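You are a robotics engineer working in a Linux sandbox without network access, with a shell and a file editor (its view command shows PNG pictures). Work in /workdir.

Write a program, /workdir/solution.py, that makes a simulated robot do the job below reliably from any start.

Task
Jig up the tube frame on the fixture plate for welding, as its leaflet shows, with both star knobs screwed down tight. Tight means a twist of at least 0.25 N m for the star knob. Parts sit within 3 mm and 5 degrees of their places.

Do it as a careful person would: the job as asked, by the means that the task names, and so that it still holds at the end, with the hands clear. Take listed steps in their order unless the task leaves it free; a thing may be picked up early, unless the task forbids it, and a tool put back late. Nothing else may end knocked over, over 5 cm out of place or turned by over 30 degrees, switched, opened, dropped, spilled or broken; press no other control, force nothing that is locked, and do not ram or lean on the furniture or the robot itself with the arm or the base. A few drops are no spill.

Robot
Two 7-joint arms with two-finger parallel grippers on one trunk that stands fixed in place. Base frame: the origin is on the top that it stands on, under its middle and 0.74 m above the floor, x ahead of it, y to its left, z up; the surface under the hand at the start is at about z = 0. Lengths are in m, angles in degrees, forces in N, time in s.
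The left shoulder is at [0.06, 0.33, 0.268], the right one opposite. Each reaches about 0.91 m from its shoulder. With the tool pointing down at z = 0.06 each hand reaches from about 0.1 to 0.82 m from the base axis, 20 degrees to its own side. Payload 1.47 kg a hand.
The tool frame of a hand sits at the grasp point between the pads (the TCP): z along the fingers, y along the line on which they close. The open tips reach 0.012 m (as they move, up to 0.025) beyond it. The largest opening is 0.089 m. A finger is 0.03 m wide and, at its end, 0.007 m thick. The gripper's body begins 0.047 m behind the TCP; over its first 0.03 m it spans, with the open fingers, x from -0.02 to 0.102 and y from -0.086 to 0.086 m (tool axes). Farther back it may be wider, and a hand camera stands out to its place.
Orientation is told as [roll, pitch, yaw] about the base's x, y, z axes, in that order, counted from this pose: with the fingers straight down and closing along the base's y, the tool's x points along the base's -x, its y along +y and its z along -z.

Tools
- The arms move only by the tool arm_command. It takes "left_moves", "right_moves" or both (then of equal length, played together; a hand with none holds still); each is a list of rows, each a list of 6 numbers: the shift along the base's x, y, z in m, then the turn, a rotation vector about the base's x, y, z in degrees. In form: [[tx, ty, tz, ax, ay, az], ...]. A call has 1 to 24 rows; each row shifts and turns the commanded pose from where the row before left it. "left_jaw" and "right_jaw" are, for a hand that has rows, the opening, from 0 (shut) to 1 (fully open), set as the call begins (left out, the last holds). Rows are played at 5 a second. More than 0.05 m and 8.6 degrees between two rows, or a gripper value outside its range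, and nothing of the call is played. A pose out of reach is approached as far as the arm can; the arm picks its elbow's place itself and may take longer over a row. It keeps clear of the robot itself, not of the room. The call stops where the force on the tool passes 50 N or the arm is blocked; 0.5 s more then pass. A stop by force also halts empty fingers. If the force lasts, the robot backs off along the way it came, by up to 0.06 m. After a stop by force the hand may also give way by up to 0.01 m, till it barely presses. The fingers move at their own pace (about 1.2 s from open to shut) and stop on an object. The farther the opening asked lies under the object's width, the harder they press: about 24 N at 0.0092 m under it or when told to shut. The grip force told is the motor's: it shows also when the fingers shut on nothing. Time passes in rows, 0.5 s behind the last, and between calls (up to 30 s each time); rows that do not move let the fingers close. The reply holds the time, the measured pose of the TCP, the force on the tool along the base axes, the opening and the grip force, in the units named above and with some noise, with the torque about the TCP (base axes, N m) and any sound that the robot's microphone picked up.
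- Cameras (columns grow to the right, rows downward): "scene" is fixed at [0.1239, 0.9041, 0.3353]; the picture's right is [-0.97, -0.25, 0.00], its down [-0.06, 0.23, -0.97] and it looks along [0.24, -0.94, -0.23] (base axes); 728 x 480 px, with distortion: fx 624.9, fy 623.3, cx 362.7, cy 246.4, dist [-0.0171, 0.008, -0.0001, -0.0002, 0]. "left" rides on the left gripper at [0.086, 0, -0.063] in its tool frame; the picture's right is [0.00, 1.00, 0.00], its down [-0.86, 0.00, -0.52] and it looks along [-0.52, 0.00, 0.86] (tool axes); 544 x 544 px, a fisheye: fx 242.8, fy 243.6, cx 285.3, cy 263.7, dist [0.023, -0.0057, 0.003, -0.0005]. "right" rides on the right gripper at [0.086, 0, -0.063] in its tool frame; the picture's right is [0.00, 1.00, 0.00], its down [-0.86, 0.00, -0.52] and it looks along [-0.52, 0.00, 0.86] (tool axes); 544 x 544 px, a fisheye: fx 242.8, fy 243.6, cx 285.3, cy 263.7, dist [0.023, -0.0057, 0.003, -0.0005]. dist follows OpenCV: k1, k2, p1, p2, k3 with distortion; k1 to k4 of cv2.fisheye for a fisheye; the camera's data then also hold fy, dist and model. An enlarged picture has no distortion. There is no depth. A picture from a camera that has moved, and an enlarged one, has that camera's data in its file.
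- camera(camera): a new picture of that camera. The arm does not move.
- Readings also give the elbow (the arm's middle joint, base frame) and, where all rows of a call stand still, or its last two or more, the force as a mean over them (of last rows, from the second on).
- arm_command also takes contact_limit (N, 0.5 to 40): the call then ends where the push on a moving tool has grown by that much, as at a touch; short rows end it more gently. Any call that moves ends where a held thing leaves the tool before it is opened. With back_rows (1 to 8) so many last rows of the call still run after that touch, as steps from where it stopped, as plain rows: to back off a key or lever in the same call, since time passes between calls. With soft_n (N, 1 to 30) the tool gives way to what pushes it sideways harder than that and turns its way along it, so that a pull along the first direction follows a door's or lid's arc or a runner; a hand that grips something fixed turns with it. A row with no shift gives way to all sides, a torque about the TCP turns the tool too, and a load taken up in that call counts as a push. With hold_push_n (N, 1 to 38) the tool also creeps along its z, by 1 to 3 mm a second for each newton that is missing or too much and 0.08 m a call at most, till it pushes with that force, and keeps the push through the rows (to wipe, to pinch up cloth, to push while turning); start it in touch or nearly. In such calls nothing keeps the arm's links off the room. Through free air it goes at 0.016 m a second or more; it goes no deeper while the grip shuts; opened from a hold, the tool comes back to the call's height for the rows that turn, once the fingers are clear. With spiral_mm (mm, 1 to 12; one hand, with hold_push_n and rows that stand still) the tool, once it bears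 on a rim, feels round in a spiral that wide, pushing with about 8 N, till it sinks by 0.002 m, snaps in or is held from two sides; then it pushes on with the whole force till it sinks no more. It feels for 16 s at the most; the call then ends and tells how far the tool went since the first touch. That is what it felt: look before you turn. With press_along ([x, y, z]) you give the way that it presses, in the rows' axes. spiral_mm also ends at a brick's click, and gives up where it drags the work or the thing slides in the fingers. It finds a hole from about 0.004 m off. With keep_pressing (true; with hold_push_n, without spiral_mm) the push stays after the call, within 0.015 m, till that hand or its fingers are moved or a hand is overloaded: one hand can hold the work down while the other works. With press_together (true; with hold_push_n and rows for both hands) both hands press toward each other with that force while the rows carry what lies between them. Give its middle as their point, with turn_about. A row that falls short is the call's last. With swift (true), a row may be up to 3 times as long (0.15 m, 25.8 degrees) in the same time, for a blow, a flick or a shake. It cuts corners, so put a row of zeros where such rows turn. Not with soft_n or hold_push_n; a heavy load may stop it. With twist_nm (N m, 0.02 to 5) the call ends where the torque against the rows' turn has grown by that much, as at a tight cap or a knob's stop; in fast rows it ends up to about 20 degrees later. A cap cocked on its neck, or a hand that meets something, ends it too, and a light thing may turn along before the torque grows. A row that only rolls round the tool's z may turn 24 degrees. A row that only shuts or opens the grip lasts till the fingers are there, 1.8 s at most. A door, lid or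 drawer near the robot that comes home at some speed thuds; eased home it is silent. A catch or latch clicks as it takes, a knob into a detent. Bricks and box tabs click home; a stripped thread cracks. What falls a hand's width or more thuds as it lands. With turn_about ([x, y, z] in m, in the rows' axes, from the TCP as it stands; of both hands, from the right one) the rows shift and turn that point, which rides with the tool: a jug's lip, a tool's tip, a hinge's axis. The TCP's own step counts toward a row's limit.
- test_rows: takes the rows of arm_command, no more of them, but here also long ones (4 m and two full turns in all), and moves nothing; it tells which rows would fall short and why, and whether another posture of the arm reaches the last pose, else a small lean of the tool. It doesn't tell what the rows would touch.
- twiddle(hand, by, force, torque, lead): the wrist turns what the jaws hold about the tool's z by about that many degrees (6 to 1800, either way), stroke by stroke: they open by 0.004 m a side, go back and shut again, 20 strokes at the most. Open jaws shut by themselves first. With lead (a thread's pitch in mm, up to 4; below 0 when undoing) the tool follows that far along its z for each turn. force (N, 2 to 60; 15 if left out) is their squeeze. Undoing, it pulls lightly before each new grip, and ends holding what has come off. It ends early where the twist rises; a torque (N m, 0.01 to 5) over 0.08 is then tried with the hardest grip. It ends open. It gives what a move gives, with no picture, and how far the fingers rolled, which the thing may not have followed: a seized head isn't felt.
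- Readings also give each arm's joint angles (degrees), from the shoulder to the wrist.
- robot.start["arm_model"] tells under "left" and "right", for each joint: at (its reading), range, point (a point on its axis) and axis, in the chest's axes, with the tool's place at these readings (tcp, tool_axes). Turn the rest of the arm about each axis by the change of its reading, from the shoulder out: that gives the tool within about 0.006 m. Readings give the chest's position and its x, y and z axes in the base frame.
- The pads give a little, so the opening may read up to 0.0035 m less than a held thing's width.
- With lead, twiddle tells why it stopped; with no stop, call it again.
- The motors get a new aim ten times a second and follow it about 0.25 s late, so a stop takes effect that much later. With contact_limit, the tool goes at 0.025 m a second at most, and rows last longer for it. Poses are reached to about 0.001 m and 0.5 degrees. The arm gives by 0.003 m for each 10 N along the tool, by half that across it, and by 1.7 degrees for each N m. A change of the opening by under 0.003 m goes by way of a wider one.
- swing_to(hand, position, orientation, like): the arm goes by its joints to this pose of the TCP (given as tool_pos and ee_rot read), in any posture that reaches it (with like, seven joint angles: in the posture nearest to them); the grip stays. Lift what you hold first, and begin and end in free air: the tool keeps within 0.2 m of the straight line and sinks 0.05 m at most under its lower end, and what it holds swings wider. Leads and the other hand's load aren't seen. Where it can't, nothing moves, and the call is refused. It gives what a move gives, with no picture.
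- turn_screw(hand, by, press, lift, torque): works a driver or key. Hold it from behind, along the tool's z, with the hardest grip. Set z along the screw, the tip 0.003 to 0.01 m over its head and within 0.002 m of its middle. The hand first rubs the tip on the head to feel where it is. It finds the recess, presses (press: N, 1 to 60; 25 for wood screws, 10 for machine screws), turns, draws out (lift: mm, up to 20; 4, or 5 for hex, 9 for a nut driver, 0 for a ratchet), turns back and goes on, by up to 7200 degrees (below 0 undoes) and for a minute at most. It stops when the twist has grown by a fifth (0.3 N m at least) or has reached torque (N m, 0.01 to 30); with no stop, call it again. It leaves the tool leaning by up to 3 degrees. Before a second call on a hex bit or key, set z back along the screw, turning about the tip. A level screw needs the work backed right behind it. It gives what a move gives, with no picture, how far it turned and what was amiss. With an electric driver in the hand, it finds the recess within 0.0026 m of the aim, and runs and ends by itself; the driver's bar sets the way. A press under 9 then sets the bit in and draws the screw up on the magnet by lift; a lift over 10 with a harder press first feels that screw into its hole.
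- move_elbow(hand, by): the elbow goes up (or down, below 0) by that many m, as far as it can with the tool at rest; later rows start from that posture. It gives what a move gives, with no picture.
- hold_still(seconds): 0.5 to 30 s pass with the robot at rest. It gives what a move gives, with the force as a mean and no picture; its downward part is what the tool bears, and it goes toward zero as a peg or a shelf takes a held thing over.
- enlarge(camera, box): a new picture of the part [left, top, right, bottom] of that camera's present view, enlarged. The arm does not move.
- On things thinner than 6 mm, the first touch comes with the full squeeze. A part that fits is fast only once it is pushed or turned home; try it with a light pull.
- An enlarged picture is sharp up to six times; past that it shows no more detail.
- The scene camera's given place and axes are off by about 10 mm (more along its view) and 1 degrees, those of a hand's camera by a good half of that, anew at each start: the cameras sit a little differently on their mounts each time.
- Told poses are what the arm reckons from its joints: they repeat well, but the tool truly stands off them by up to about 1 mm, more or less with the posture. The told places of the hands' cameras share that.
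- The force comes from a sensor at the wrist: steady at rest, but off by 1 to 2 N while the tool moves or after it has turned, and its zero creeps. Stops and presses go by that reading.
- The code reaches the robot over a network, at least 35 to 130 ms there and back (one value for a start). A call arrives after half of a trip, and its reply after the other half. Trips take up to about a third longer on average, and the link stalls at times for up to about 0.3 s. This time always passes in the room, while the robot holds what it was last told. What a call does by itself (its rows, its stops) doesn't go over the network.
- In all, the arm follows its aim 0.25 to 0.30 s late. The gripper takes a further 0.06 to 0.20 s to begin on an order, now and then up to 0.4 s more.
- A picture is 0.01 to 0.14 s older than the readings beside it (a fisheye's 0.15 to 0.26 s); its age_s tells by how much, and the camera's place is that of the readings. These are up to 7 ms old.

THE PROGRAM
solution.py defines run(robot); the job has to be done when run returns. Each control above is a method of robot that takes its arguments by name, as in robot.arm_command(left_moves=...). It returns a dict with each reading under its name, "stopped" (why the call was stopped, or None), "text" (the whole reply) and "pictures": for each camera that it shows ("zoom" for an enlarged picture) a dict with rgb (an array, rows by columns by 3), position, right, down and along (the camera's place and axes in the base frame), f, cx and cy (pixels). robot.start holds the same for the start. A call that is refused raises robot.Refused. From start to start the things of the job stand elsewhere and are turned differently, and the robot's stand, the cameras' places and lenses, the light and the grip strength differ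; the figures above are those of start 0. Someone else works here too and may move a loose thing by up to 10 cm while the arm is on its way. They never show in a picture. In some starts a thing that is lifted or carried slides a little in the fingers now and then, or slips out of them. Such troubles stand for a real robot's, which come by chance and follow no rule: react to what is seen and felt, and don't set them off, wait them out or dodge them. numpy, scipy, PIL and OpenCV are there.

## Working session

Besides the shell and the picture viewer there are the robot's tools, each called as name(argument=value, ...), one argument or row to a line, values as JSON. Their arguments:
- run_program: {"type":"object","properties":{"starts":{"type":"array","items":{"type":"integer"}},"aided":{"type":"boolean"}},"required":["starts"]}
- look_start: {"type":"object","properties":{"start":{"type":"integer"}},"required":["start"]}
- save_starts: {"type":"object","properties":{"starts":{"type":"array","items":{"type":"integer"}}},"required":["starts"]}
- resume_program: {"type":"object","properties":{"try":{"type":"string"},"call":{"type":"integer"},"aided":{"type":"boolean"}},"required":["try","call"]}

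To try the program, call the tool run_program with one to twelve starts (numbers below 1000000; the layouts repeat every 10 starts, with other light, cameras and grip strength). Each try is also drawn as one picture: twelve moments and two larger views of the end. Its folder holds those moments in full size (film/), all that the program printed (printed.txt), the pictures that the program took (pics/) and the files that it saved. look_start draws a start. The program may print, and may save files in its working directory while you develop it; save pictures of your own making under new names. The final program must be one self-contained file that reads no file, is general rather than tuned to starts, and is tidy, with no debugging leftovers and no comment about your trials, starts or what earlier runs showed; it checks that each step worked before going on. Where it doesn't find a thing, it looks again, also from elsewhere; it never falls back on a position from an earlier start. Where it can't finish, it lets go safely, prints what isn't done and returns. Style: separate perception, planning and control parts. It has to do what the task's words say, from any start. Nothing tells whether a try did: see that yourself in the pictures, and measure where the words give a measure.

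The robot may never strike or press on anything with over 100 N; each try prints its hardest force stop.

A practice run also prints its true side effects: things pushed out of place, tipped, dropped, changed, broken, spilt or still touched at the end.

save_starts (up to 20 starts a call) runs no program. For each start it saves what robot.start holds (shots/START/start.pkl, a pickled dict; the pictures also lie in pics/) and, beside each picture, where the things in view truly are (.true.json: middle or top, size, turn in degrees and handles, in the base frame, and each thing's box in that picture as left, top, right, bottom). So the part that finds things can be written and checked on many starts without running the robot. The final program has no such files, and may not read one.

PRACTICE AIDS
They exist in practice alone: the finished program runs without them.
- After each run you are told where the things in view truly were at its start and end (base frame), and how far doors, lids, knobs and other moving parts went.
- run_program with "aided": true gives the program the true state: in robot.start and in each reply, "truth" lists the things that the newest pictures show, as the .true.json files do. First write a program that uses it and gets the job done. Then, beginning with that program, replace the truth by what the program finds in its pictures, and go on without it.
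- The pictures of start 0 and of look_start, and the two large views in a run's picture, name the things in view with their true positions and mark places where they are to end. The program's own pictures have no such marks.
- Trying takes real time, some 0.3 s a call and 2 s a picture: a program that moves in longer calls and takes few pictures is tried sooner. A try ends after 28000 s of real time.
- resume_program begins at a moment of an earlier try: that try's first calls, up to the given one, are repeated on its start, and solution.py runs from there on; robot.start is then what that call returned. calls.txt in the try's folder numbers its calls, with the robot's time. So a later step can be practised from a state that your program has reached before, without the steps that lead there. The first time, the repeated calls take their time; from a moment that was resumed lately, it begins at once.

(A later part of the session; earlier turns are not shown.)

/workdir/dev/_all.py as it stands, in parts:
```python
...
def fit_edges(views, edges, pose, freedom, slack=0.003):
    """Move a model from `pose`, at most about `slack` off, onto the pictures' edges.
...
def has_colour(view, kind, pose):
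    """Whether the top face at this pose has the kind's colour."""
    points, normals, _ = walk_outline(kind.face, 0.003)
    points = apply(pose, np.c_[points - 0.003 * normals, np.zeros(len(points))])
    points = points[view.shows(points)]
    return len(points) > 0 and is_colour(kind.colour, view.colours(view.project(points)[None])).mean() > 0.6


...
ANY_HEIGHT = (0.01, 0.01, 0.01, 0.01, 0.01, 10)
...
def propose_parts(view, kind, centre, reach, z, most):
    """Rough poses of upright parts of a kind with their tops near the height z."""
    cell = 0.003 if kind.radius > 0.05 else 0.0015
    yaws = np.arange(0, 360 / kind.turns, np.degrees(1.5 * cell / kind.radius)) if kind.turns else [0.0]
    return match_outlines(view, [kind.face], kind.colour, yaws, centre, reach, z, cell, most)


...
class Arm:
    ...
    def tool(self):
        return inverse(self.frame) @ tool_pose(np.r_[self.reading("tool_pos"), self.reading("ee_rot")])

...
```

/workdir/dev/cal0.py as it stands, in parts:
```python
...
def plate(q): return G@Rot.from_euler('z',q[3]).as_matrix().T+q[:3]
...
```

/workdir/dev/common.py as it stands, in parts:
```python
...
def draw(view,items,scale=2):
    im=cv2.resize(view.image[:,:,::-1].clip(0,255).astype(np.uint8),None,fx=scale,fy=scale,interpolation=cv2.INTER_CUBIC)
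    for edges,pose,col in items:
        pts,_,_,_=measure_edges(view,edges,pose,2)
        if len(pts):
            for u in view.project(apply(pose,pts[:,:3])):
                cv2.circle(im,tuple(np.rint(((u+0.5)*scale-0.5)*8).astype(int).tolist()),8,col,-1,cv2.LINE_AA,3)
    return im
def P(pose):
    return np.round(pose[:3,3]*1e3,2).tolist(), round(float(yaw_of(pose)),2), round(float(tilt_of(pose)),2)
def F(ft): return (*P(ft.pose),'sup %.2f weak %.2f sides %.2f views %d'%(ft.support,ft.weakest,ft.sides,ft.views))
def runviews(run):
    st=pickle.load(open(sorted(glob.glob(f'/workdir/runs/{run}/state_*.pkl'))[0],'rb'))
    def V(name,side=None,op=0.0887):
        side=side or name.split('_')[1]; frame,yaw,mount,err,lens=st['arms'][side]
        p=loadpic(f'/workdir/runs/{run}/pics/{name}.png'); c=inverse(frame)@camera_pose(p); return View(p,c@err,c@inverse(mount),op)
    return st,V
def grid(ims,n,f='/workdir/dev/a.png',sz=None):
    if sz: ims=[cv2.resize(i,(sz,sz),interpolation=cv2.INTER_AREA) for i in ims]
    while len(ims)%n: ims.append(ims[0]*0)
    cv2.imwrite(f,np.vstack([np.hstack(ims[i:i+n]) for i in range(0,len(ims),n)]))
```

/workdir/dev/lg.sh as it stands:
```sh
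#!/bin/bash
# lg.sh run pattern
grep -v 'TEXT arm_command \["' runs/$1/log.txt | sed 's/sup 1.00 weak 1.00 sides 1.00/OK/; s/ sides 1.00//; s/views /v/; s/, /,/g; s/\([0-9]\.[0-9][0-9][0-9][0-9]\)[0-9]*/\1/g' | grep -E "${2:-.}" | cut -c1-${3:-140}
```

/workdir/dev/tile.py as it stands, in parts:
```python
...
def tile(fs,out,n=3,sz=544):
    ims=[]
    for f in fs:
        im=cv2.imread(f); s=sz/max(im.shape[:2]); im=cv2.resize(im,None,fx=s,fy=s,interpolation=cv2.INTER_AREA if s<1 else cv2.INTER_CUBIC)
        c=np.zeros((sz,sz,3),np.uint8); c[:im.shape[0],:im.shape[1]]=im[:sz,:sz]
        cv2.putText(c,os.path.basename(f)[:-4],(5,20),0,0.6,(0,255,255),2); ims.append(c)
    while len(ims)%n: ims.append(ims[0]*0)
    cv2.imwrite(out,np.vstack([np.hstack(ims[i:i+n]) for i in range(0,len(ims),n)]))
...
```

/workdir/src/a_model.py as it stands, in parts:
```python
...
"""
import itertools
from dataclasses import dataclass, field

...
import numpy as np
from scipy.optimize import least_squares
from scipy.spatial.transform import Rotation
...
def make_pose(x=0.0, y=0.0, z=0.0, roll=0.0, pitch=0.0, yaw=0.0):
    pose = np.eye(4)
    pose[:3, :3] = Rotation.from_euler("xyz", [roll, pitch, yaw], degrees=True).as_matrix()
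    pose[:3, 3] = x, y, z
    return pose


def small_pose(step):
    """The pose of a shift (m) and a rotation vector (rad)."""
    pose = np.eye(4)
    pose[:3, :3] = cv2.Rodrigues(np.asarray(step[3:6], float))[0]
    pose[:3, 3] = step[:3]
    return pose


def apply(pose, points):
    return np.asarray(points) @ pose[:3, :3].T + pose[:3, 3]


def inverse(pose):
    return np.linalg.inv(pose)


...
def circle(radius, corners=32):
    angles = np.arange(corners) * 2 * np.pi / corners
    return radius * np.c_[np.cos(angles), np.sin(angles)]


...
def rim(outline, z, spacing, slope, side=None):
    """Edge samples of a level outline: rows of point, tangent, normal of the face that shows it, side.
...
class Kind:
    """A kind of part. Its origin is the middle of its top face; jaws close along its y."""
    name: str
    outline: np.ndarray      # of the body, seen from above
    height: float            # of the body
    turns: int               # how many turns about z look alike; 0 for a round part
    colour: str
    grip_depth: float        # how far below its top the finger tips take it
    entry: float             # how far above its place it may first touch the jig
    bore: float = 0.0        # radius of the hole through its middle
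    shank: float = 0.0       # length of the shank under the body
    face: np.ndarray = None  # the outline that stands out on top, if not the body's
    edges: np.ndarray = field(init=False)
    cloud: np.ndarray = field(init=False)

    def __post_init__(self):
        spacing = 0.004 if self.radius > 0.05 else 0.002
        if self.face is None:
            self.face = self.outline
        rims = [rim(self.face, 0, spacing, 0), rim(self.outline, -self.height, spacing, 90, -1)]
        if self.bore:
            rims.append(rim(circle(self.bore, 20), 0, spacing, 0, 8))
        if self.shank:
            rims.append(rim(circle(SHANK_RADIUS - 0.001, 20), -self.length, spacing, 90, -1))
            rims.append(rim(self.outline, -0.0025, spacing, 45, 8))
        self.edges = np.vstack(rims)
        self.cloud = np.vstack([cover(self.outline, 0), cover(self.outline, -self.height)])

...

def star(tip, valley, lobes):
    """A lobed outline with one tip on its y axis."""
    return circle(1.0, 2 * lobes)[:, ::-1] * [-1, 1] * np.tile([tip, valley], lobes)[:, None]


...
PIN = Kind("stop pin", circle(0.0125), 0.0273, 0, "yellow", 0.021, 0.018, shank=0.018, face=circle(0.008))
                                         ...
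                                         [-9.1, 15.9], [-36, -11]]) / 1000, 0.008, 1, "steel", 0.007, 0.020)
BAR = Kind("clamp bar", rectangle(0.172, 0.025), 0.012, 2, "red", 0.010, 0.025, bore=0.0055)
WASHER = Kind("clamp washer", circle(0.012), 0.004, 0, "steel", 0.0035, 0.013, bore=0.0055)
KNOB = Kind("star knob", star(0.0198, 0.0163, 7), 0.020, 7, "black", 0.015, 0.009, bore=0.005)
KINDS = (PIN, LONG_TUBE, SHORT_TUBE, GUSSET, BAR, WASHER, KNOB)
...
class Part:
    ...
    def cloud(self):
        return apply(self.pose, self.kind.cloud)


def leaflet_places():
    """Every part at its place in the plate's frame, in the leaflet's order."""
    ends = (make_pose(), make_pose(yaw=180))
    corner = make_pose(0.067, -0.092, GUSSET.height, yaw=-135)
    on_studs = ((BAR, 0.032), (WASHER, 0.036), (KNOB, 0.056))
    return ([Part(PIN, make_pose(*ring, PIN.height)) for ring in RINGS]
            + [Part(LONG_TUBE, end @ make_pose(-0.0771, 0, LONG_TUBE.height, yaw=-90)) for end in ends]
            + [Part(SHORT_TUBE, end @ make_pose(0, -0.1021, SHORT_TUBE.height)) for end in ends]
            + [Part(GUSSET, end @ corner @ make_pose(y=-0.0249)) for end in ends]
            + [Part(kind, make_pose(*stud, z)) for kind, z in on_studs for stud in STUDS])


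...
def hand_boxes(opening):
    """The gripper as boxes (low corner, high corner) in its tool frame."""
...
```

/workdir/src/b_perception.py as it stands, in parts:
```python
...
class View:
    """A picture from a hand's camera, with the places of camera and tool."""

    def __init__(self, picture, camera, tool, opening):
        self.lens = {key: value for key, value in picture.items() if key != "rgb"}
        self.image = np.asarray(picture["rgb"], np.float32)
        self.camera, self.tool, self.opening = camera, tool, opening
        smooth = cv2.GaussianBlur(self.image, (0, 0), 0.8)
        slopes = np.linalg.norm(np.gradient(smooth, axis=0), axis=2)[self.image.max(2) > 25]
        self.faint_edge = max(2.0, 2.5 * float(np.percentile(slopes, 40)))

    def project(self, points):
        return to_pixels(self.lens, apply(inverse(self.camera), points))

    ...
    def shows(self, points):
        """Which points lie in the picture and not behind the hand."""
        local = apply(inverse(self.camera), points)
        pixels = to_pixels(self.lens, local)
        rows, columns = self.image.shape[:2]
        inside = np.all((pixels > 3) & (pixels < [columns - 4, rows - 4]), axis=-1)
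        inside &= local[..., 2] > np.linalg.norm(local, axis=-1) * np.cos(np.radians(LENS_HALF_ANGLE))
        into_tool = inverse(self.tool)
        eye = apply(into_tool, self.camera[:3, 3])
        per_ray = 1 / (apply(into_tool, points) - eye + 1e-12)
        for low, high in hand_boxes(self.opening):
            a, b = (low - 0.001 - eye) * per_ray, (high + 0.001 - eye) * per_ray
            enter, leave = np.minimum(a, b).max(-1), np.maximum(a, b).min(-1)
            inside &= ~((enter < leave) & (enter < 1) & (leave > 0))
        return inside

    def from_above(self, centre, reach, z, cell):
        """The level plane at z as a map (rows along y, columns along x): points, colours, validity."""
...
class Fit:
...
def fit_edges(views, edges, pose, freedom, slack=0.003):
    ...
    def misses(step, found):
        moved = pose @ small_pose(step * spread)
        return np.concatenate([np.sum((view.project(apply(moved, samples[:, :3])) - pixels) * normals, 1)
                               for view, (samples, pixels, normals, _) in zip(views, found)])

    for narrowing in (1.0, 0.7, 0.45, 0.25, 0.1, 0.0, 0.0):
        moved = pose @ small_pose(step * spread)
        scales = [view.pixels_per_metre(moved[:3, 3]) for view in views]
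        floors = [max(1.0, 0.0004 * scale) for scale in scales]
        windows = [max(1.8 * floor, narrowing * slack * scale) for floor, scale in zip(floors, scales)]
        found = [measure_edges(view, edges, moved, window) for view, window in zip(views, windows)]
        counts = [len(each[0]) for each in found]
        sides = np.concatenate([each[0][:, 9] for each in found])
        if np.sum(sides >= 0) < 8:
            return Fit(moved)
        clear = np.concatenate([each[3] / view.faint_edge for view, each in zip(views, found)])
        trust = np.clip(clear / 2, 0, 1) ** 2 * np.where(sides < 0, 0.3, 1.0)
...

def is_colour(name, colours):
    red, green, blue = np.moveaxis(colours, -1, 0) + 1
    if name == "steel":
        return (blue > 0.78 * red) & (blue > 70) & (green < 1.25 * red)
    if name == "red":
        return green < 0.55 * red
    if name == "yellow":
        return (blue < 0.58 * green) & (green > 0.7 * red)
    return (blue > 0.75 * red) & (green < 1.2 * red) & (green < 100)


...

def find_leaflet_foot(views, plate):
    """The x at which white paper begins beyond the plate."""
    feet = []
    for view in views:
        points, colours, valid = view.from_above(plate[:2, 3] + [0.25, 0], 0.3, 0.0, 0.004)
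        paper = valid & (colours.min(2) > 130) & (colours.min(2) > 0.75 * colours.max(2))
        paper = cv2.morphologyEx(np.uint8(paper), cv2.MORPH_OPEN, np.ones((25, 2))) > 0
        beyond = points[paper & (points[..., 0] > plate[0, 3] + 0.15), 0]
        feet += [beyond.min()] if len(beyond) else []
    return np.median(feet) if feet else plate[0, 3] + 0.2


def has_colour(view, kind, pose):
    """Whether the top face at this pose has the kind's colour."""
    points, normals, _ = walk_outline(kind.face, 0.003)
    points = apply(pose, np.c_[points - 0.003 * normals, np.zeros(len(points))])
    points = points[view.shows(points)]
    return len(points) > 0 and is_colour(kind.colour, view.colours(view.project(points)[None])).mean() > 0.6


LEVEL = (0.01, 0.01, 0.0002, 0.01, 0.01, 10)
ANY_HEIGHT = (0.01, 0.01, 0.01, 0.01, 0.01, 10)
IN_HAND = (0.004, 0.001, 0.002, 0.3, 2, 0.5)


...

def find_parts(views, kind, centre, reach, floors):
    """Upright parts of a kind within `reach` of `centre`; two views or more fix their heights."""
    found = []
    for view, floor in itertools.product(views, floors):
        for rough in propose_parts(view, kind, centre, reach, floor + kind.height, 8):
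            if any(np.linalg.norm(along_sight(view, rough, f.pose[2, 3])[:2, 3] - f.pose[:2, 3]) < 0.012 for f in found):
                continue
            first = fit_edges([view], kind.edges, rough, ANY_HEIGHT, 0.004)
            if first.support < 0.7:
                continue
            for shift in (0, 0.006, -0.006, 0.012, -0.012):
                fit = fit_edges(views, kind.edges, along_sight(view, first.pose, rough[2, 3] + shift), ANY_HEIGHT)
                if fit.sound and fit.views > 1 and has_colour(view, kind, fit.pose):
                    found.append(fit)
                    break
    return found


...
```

View /workdir/dev/a.png

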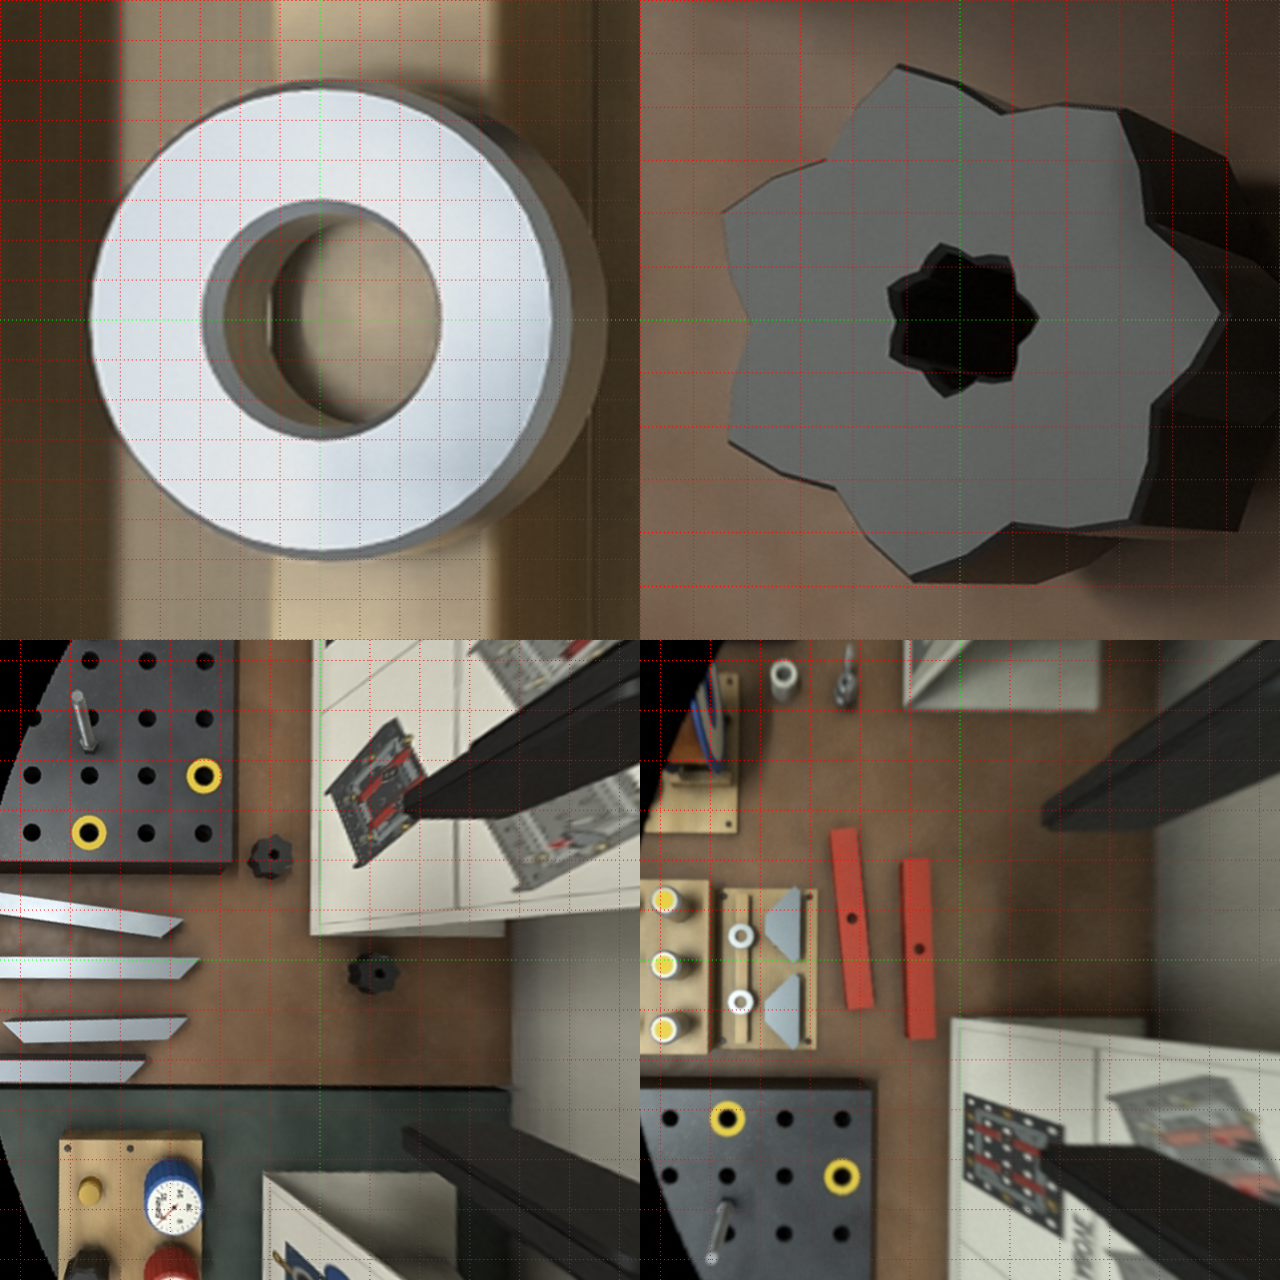

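```bash
cd /workdir && dev/lg.sh 012_start2 "  down|  grip" | sed -n '21,24p;33,36p'; python3 - <<'EOF'
s=open('src/a_model.py').read()
s=s.replace('''    bore: float = 0.0        # radius of the hole through its middle
''','''    bore: np.ndarray = None  # outline of the hole in its top face
''')
s=s.replace('''        if self.bore:
            rims.append(rim(circle(self.bore, 20), 0, spacing, 0, 8))''','''        if self.bore is not None:
            rims.append(rim(self.bore, 0, spacing, 0, 8))''')
s=s.replace('''def star(tip, valley, lobes):
    """A lobed outline with one tip on its y axis."""
    return circle(1.0, 2 * lobes)[:, ::-1] * [-1, 1] * np.tile([tip, valley], lobes)[:, None]
''','''def star(radius):
    """A seven-lobed outline with one tip on its y axis."""
    return circle(radius, 28)[:, ::-1] * [-1, 1] * np.tile([1, 0.903, 0.805, 0.903], 7)[:, None]
''')
s=s.replace('0.010, 0.025, bore=0.0055','0.010, 0.025, bore=circle(0.0055, 20)')
s=s.replace('0.0035, 0.013, bore=0.0055','0.0035, 0.013,\n              bore=circle(0.006, 20), face=circle(0.0115)')
s=s.replace('star(0.0198, 0.0163, 7)','star(0.02)').replace('0.015, 0.009, bore=0.005','0.015, 0.009, bore=star(0.00595), face=star(0.0195)')
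open('src/a_model.py','w').write(s)
EOF
cat > dev/t5.py <<'EOF'
exec(open('/workdir/dev/common.py').read())
out=[]
for run in ('012_start1','012_start5'):
    st,V=runviews(run); fs=[os.path.basename(f)[:-4] for f in sorted(glob.glob(f'runs/{run}/pics/*right.png'))][5:8]
    vs=[V(f) for f in fs]; py=st['plate'][1,3]
    for v in vs:
        print(len(propose_parts(v,PIN,(0.35,py-0.24),0.27,0.0513,8)),v.faint_edge, [F(fit_edges([v],PIN.edges,r,ANY_HEIGHT,0.004))[0::3] for r in propose_parts(v,PIN,(0.35,py-0.24),0.27,0.0513,3)])
    items=[]
    for x in (0.227,0.279):
        for dy in (-0.206,-0.258,-0.31):
            ft=fit_edges(vs,PIN.edges,make_pose(x,py+dy,0.052),ANY_HEIGHT); print(F(ft),has_colour(vs[0],PIN,ft.pose)); items.append((PIN.edges,ft.pose,(0,255,0)))
    im=draw(vs[2],items,5); out.append(im[150:850,1250:2250])
cv2.imwrite('dev/a.png',np.hstack(out))
EOF
python3 dev/t5.py
```

```text
194 298   down [0.3,0.6,-0.4,-0.0,0.2,-0.1] False [ 0.1  0.2 -0.1]
195 299   grip 0.032 24.1 [-0.3  0.2  0. ]
217 329   down [-0.5,0.0,0.1,-0.0,0.0,-0.2] False [0.2 0.3 0.2]
218 330   grip 0.032 24.1 [ 0.4 -0.2  0.5]
303 574   down [-0.1,0.2,0.3,-0.0,0.2,0.3] False [0.1 0.  0. ]
304 575   grip 0.0385 24.0 [-0.1  0.  -0.1]
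8 2.631518840789795 [([420.27, -61.99, 41.87], 'sup 0.90 weak 0.48 sides 1.00 views 1'), ([278.01, -188.97, 57.95], 'sup 0.83 weak 0.38 sides 1.00 views 1'), ([220.39, -190.42, 16.3], 'sup 0.80 weak 0.38 sides 1.00 views 1')]
8 2.497735768556595 [([268.2, -300.32, 30.46], 'sup 0.89 weak 0.47 sides 1.00 views 1'), ([271.05, -186.47, 37.43], 'sup 0.91 weak 0.53 sides 1.00 views 1'), ([335.05, -128.75, 78.05], 'sup 0.42 weak 0.00 sides 1.00 views 1')]
8 2.590937316417694 [([277.97, -191.68, 58.05], 'sup 0.72 weak 0.62 sides 1.00 views 1'), ([220.37, -234.07, 28.4], 'sup 0.89 weak 0.47 sides 1.00 views 1'), ([279.02, -240.45, 51.97], 'sup 0.66 weak 0.38 sides 1.00 views 1')]
([226.67, -189.11, 51.43], 0.03, 0.0, 'sup 0.59 weak 0.25 sides 1.00 views 2') True
([226.85, -241.61, 51.37], 0.03, 0.0, 'sup 0.72 weak 0.50 sides 1.00 views 2') True
([227.33, -293.57, 53.02], -0.03, 0.0, 'sup 0.79 weak 0.56 sides 1.00 views 2') True
([278.32, -189.06, 52.42], -0.04, 0.0, 'sup 0.73 weak 0.67 sides 1.00 views 3') True
([278.96, -240.98, 53.26], -0.01, 0.0, 'sup 0.82 weak 0.67 sides 1.00 views 3') True
([279.33, -293.12, 53.03], -0.0, 0.0, 'sup 0.87 weak 0.67 sides 1.00 views 3') True
8 2.3148682713508606 [([278.27, -87.92, 55.57], 'sup 0.55 weak 0.38 sides 1.00 views 1'), ([222.15, -145.87, 28.93], 'sup 0.89 weak 0.47 sides 1.00 views 1'), ([278.12, -139.12, 55.18], 'sup 0.98 weak 0.91 sides 1.00 views 1')]
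7 2.2745665907859802 [([274.05, -194.17, 42.46], 'sup 0.82 weak 0.50 sides 1.00 views 1'), ([424.75, 34.81, 44.46], 'sup 0.88 weak 0.42 sides 1.00 views 1'), ([265.55, -83.51, 27.0], 'sup 0.88 weak 0.41 sides 1.00 views 1')]
8 2.540667951107025 [([276.78, -191.36, 21.65], 'sup 0.69 weak 0.25 sides 1.00 views 1'), ([277.21, -132.27, 24.28], 'sup 0.89 weak 0.47 sides 1.00 views 1'), ([224.71, -83.5, 43.78], 'sup 0.95 weak 0.75 sides 1.00 views 1')]
([227.91, -89.7, 54.2], 0.02, 0.0, 'sup 0.53 weak 0.50 sides 1.00 views 1') True
([226.52, -140.0, 50.47], 0.06, 0.0, 'sup 0.72 weak 0.44 sides 1.00 views 2') True
([226.16, -192.2, 50.73], -0.01, 0.0, 'sup 0.79 weak 0.56 sides 1.00 views 2') True
([278.61, -87.91, 52.43], -0.04, 0.0, 'sup 0.60 weak 0.46 sides 1.00 views 3') True
([278.31, -139.8, 52.19], 0.0, 0.0, 'sup 0.83 weak 0.71 sides 1.00 views 3') True
([278.16, -191.89, 51.65], -0.02, 0.0, 'sup 0.87 weak 0.71 sides 1.00 views 3') True
```

View /workdir/dev/a.png

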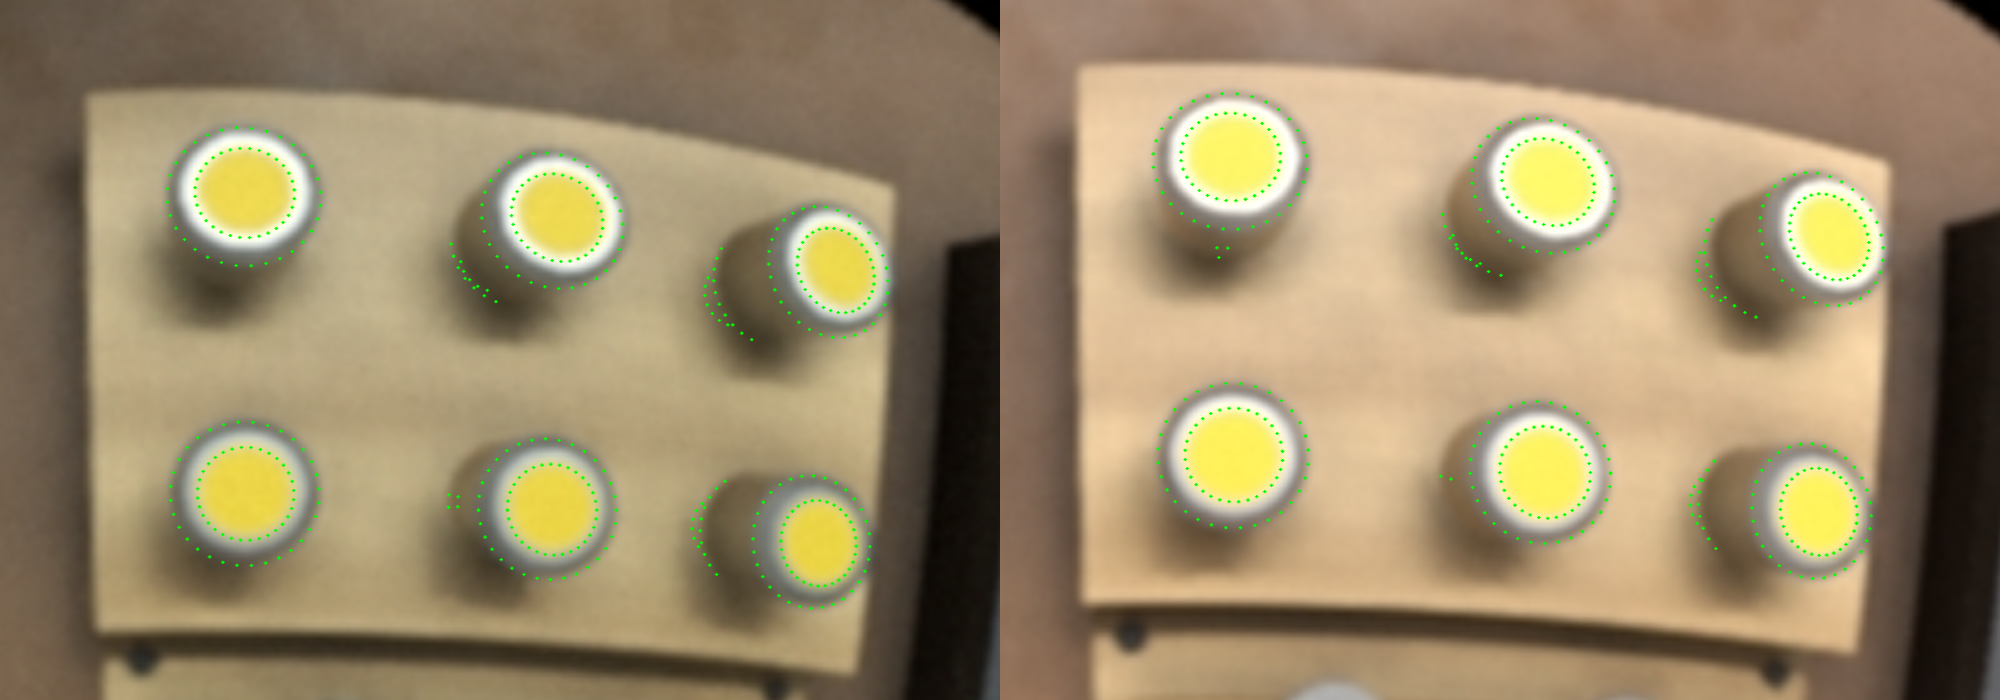

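```bash
cd /workdir && python3 - <<'EOF'
s=open('src/b_perception.py').read()
s=s.replace('''        self.camera, self.tool, self.opening = camera, tool, opening
''','''        self.camera = camera
        self.screens = [(tool, box) for box in hand_boxes(opening)]
''')
s=s.replace('''    """A picture from a hand's camera, with the places of camera and tool."""''','''    """A picture from a hand's camera, with the camera's place and the boxes that screen its view."""''')
s=s.replace('''    def project(self, points):''','''    def behind(self, screens):
        """The same view, known to be screened by more boxes."""
        view = copy.copy(self)
        view.screens = self.screens + screens
        return view

    def project(self, points):''')
s=s.replace('''"""Which points lie in the picture and not behind the hand."""''','''"""Which points lie in the picture and not behind a screen."""''')
s=s.replace('''        into_tool = inverse(self.tool)
        eye = apply(into_tool, self.camera[:3, 3])
        per_ray = 1 / (apply(into_tool, points) - eye + 1e-12)
        for low, high in hand_boxes(self.opening):
''','''        for pose, (low, high) in self.screens:
            eye = (self.camera[:3, 3] - pose[:3, 3]) @ pose[:3, :3]
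            per_ray = 1 / ((points - self.camera[:3, 3]) @ pose[:3, :3] + 1e-12)
''')
s=s.replace('''        floors = [max(1.0, 0.0004 * scale) for scale in scales]''','''        floors = [max(1.0, 0.0003 * scale) for scale in scales]''')
s=s.replace('''def is_colour(name''','''def refit(views, edges, pose, freedom, tries=16):
    """Like fit_edges, but from other starts as well where the first leaves doubt."""
    best, chance = fit_edges(views, edges, pose, freedom), np.random.default_rng(0)
    for _ in range(tries):
        if best.support > 0.94:
            break
        step = chance.normal(size=6) * np.r_[freedom[:3], np.radians(freedom[3:])]
        fit = fit_edges(views, edges, pose @ small_pose(step), freedom)
        if fit.support * fit.sides > best.support * best.sides + 0.03:
            best = fit
    return best


def is_colour(name''')
s=s.replace('''        return (blue < 0.58 * green) & (green > 0.7 * red)''','''        return (np.minimum(red, green) - blue > 0.44 * np.maximum(red, green)) & (green > 60)
    if name == "paper":
        return (blue > 0.72 * np.maximum(red, green)) & (green > 110)''')
a=s.index('def find_leaflet_foot'); b=s.index('def has_colour')
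s=s[:a]+'''def find_leaflet_feet(views, plate):
    """Rows of (x, y): where the free table beyond the plate ends at the foot of a leaflet."""
    ends = []
    for view in views:
        points, colours, valid = view.from_above(plate[:2, 3], 0.6, 0.0, 0.005)
        beyond = np.abs(points[0, :, 0] - plate[0, 3] - 0.27) < 0.13
        paper = cv2.morphologyEx(np.uint8(is_colour("paper", colours)), cv2.MORPH_OPEN, np.ones((9, 1))) > 0
        free = np.cumprod((valid & ~paper)[:, beyond], axis=1).sum(1)
        ends.append(points[0, beyond, 0][0] + 0.005 * (free - 1))
    return np.c_[minimum_filter1d(np.max(ends, axis=0), 3), points[:, 0, 1]]


'''+s[b:]
s=s.replace('''LEVEL = (0.01, 0.01, 0.0002, 0.01, 0.01, 10)
ANY_HEIGHT = (0.01, 0.01, 0.01, 0.01, 0.01, 10)
IN_HAND = (0.004, 0.001, 0.002, 0.3, 2, 0.5)
''','''# Freedoms of a fit: shifts along, then turns about, the thing's own axes.
ANY_HEIGHT = (0.01, 0.01, 0.01, 0.01, 0.01, 10)
AT_REST = (0.003, 0.003, 0.0003, 0.01, 0.01, 2)
IN_HAND = (0.004, 0.001, 0.002, 0.3, 2, 0.5)
RECKONING = (0.001, 0.001, 0.001, 0.2, 0.2, 0.2)
''')
s=s.replace('''def find_parts(views''','''def find_upright_pins(views, centre, reach):
    """Pins by their yellow caps, where two views agree on a cap's place and size."""
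    rays, cell, z = [], 0.001, 0.05
    for number, view in enumerate(views):
        points, colours, valid = view.from_above(centre, reach, z, cell)
        for blob in cv2.findContours(np.uint8(is_colour("yellow", colours) & valid), cv2.RETR_EXTERNAL,
                                     cv2.CHAIN_APPROX_NONE)[0]:
            (i, j), radius = cv2.minEnclosingCircle(blob)
            if 5 < radius < 11 and cv2.contourArea(blob) > 0.7 * np.pi * radius ** 2:
                eye = view.camera[:3, 3]
                rays.append((number, eye, points[0, 0] + [i * cell, j * cell, 0] - eye, radius * cell))
    caps = []
    for (a, eye_a, ray_a, size_a), (b, eye_b, ray_b, size_b) in itertools.combinations(rays, 2):
        spans = np.linalg.lstsq(np.c_[ray_a, -ray_b], eye_b - eye_a, rcond=None)[0]
        ends = np.array([eye_a + spans[0] * ray_a, eye_b + spans[1] * ray_b])
        sized = np.all(np.abs(spans * [size_a, size_b] - 0.0076) < 0.0012)
        if a != b and sized and np.linalg.norm(ends[0] - ends[1]) < 0.002 and 0.04 < ends[0, 2] < 0.085:
            caps.append(ends.mean(0))
    found = []
    while caps:
        same = np.linalg.norm(np.array(caps) - caps[0], axis=1) < 0.008
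        found.append(Fit(make_pose(*np.mean(np.array(caps)[same], axis=0)), 1.0, 1.0, 1.0, 2))
        caps = [cap for cap, taken in zip(caps, same) if not taken]
    return found


def find_parts(views''')
s=s.replace('''fix their heights."""
    found = []
''','''fix their heights."""
    if kind is PIN:
        return find_upright_pins(views, centre, reach)
    found = []
''')
open('src/b_perception.py','w').write(s)

s=open('src/a_model.py').read()
s=s.replace("import itertools\n","import copy\nimport itertools\n").replace("from scipy.optimize","from scipy.ndimage import minimum_filter1d\nfrom scipy.optimize")
s=s.replace('''        return apply(self.pose, self.kind.cloud)
''','''        return apply(self.pose, self.kind.cloud)

    @property
    def screen(self):
        """The box that it fills."""
        return self.pose, (self.kind.cloud.min(0), self.kind.cloud.max(0))
''')
s=s.replace("-0.0771, 0,","-0.0775, 0,").replace("-0.1021,","-0.1025,").replace("make_pose(0.067, -0.092,","make_pose(0.0675, -0.0925,").replace('"steel", 0.0035,','"steel", 0.004,')
open('src/a_model.py','w').write(s)
EOF
cat > dev/t5.py <<'EOF'
exec(open('/workdir/dev/common.py').read())
for run in ('009_start0','012_start1','012_start2','012_start5'):
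    st,V=runviews(run); py=st['plate'][1,3]
    al={h:[V(os.path.basename(f)[:-4]) for f in sorted(glob.glob(f'runs/{run}/pics/*{h}.png'))[1:8]] for h in ('left','right')}
    t=time.time(); print(run,[P(f.pose)[0] for f in find_parts(al['right'][4:],PIN,(0.35,py-0.24),0.27,[0])],len(find_parts(al['left'][4:],PIN,(0.35,py+0.24),0.27,[0])),round(time.time()-t,1))
    print([F(f)[0::3] for f in find_parts(al['right'][4:],WASHER,(0.35,py-0.24),0.27,[0.012])])
    print([F(f)[0::3] for f in find_parts(al['left'][4:],KNOB,(0.35,py+0.24),0.27,[0.0])])
    ft=find_leaflet_feet(al['left']+al['right'],st['plate']); x=np.round(ft[:,0]*100).astype(int)
    print([(int(x[i]),round(float(ft[i,1]),3)) for i in range(len(x)) if i==0 or abs(x[i]-x[i-1])>1])
EOF
python3 dev/t5.py
```

```text
009_start0 [[278.43, -188.2, 52.79], [226.41, -188.18, 52.63], [226.51, -240.02, 52.71], [278.22, -240.11, 52.87], [278.17, -292.2, 52.15], [226.43, -291.96, 52.78]] 0 0.6
[([333.19, -208.16, 16.58], 'sup 0.99 weak 0.96 sides 1.00 views 3'), ([332.75, -264.87, 16.39], 'sup 1.00 weak 1.00 sides 1.00 views 3')]
[([483.59, 190.89, 20.74], 'sup 0.96 weak 0.90 sides 1.00 views 3'), ([482.38, 325.21, 20.95], 'sup 0.94 weak 0.85 sides 1.00 views 3')]
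[(49, -0.583), (62, -0.503), (68, -0.493), (66, -0.483), (73, -0.443), (54, -0.088), (73, 0.337), (63, 0.462), (58, 0.467), (50, 0.472)]
012_start1 [[278.3, -189.1, 53.48], [226.43, -189.46, 53.34], [278.69, -241.01, 53.06], [226.78, -241.4, 53.35], [279.14, -293.03, 53.69], [227.3, -293.41, 53.48]] 0 0.5
[([333.77, -270.85, 17.69], 'sup 0.98 weak 0.95 sides 1.00 views 3'), ([333.34, -208.78, 17.56], 'sup 0.99 weak 0.96 sides 1.00 views 3')]
[([493.85, 153.21, 21.42], 'sup 0.96 weak 0.89 sides 1.00 views 3'), ([591.35, 263.51, 21.51], 'sup 0.93 weak 0.88 sides 1.00 views 3')]
[(50, -0.584), (56, -0.514), (61, -0.504), (65, -0.499), (71, -0.494), (68, -0.484), (66, -0.469), (73, -0.429), (55, -0.194), (57, -0.069), (73, 0.226), (63, 0.456), (59, 0.461), (50, 0.471)]
012_start2 [[280.42, -188.61, 52.03], [228.27, -188.69, 52.4], [280.6, -240.75, 52.5], [228.57, -240.81, 52.04], [280.74, -292.87, 52.6], [228.71, -293.01, 52.44]] 0 0.4
[([335.65, -270.86, 16.56], 'sup 0.98 weak 0.92 sides 1.00 views 3'), ([335.41, -208.69, 16.42], 'sup 0.99 weak 0.96 sides 1.00 views 3')]
[([475.59, 322.34, 20.55], 'sup 0.87 weak 0.73 sides 1.00 views 3'), ([479.29, 133.04, 21.31], 'sup 0.82 weak 0.55 sides 1.00 views 3')]
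[(50, -0.583), (61, -0.503), (66, -0.498), (72, -0.493), (68, -0.468), (66, -0.453), (73, -0.413), (54, -0.193), (73, 0.237), (59, 0.457), (49, 0.472), (47, 0.592)]
012_start5 [[278.48, -87.94, 52.3], [226.75, -87.66, 52.06], [278.4, -139.91, 51.74], [278.24, -191.64, 51.9], [226.17, -191.87, 51.3]] 0 0.5
[([333.33, -107.9, 16.79], 'sup 0.97 weak 0.96 sides 1.00 views 3'), ([333.24, -169.9, 16.53], 'sup 0.97 weak 0.88 sides 1.00 views 3')]
[([521.51, 387.83, 19.18], 'sup 0.95 weak 0.86 sides 1.00 views 3'), ([499.0, 220.76, 18.57], 'sup 0.93 weak 0.81 sides 1.00 views 3')]
[(49, -0.483), (59, -0.408), (62, -0.398), (66, -0.393), (63, -0.368), (72, -0.328), (54, -0.068), (65, 0.327), (72, 0.332), (65, 0.557), (59, 0.562), (56, 0.567), (50, 0.572)]
```

```bash
cd /workdir && cat > dev/t6.py <<'EOF'
exec(open('/workdir/dev/common.py').read())
st,V=runviews('012_start1'); out=[]
for f in sorted(glob.glob('runs/012_start1/pics/*left.png'))[1:8]:
    v=V(os.path.basename(f)[:-4]); pts,col,val=v.from_above((0.5,0.1),0.15,0,0.001)
    m=is_colour('paper',col)&val; im=col[:,:,::-1].clip(0,255).astype(np.uint8).copy(); im[m]=im[m]*[1,0.6,1]; im[~val]//=3; out.append(im); print(col[100,205].round(),col[100,170].round())
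st,V=runviews('012_start5')
for f in sorted(glob.glob('runs/012_start5/pics/*right.png'))[5:8]:
    v=V(os.path.basename(f)[:-4]); pts,col,val=v.from_above((0.26,-0.14),0.075,0.05,0.0005)
    m=is_colour('yellow',col)&val; im=col[:,:,::-1].clip(0,255).astype(np.uint8).copy(); im[m]=im[m]*[1,0.6,1]; im[~val]//=3; out.append(im); print(col[150,83].round(),col[190,135].round())
grid(out,5)
EOF
python3 dev/t6.py
```

```text
[137. 133. 119.] [80. 61. 43.]
[163. 160. 146.] [89. 68. 50.]
[179. 177. 162.] [92. 71. 50.]
[98. 75. 55.] [96. 74. 54.]
[33. 31. 28.] [32. 29. 27.]
[209. 206. 190.] [118.  92.  66.]
[169. 167. 154.] [111.  85.  61.]
[254. 222.  83.] [197. 169. 131.]
[192. 172. 149.] [209. 183. 149.]
[255. 250. 107.] [223. 192. 151.]
```

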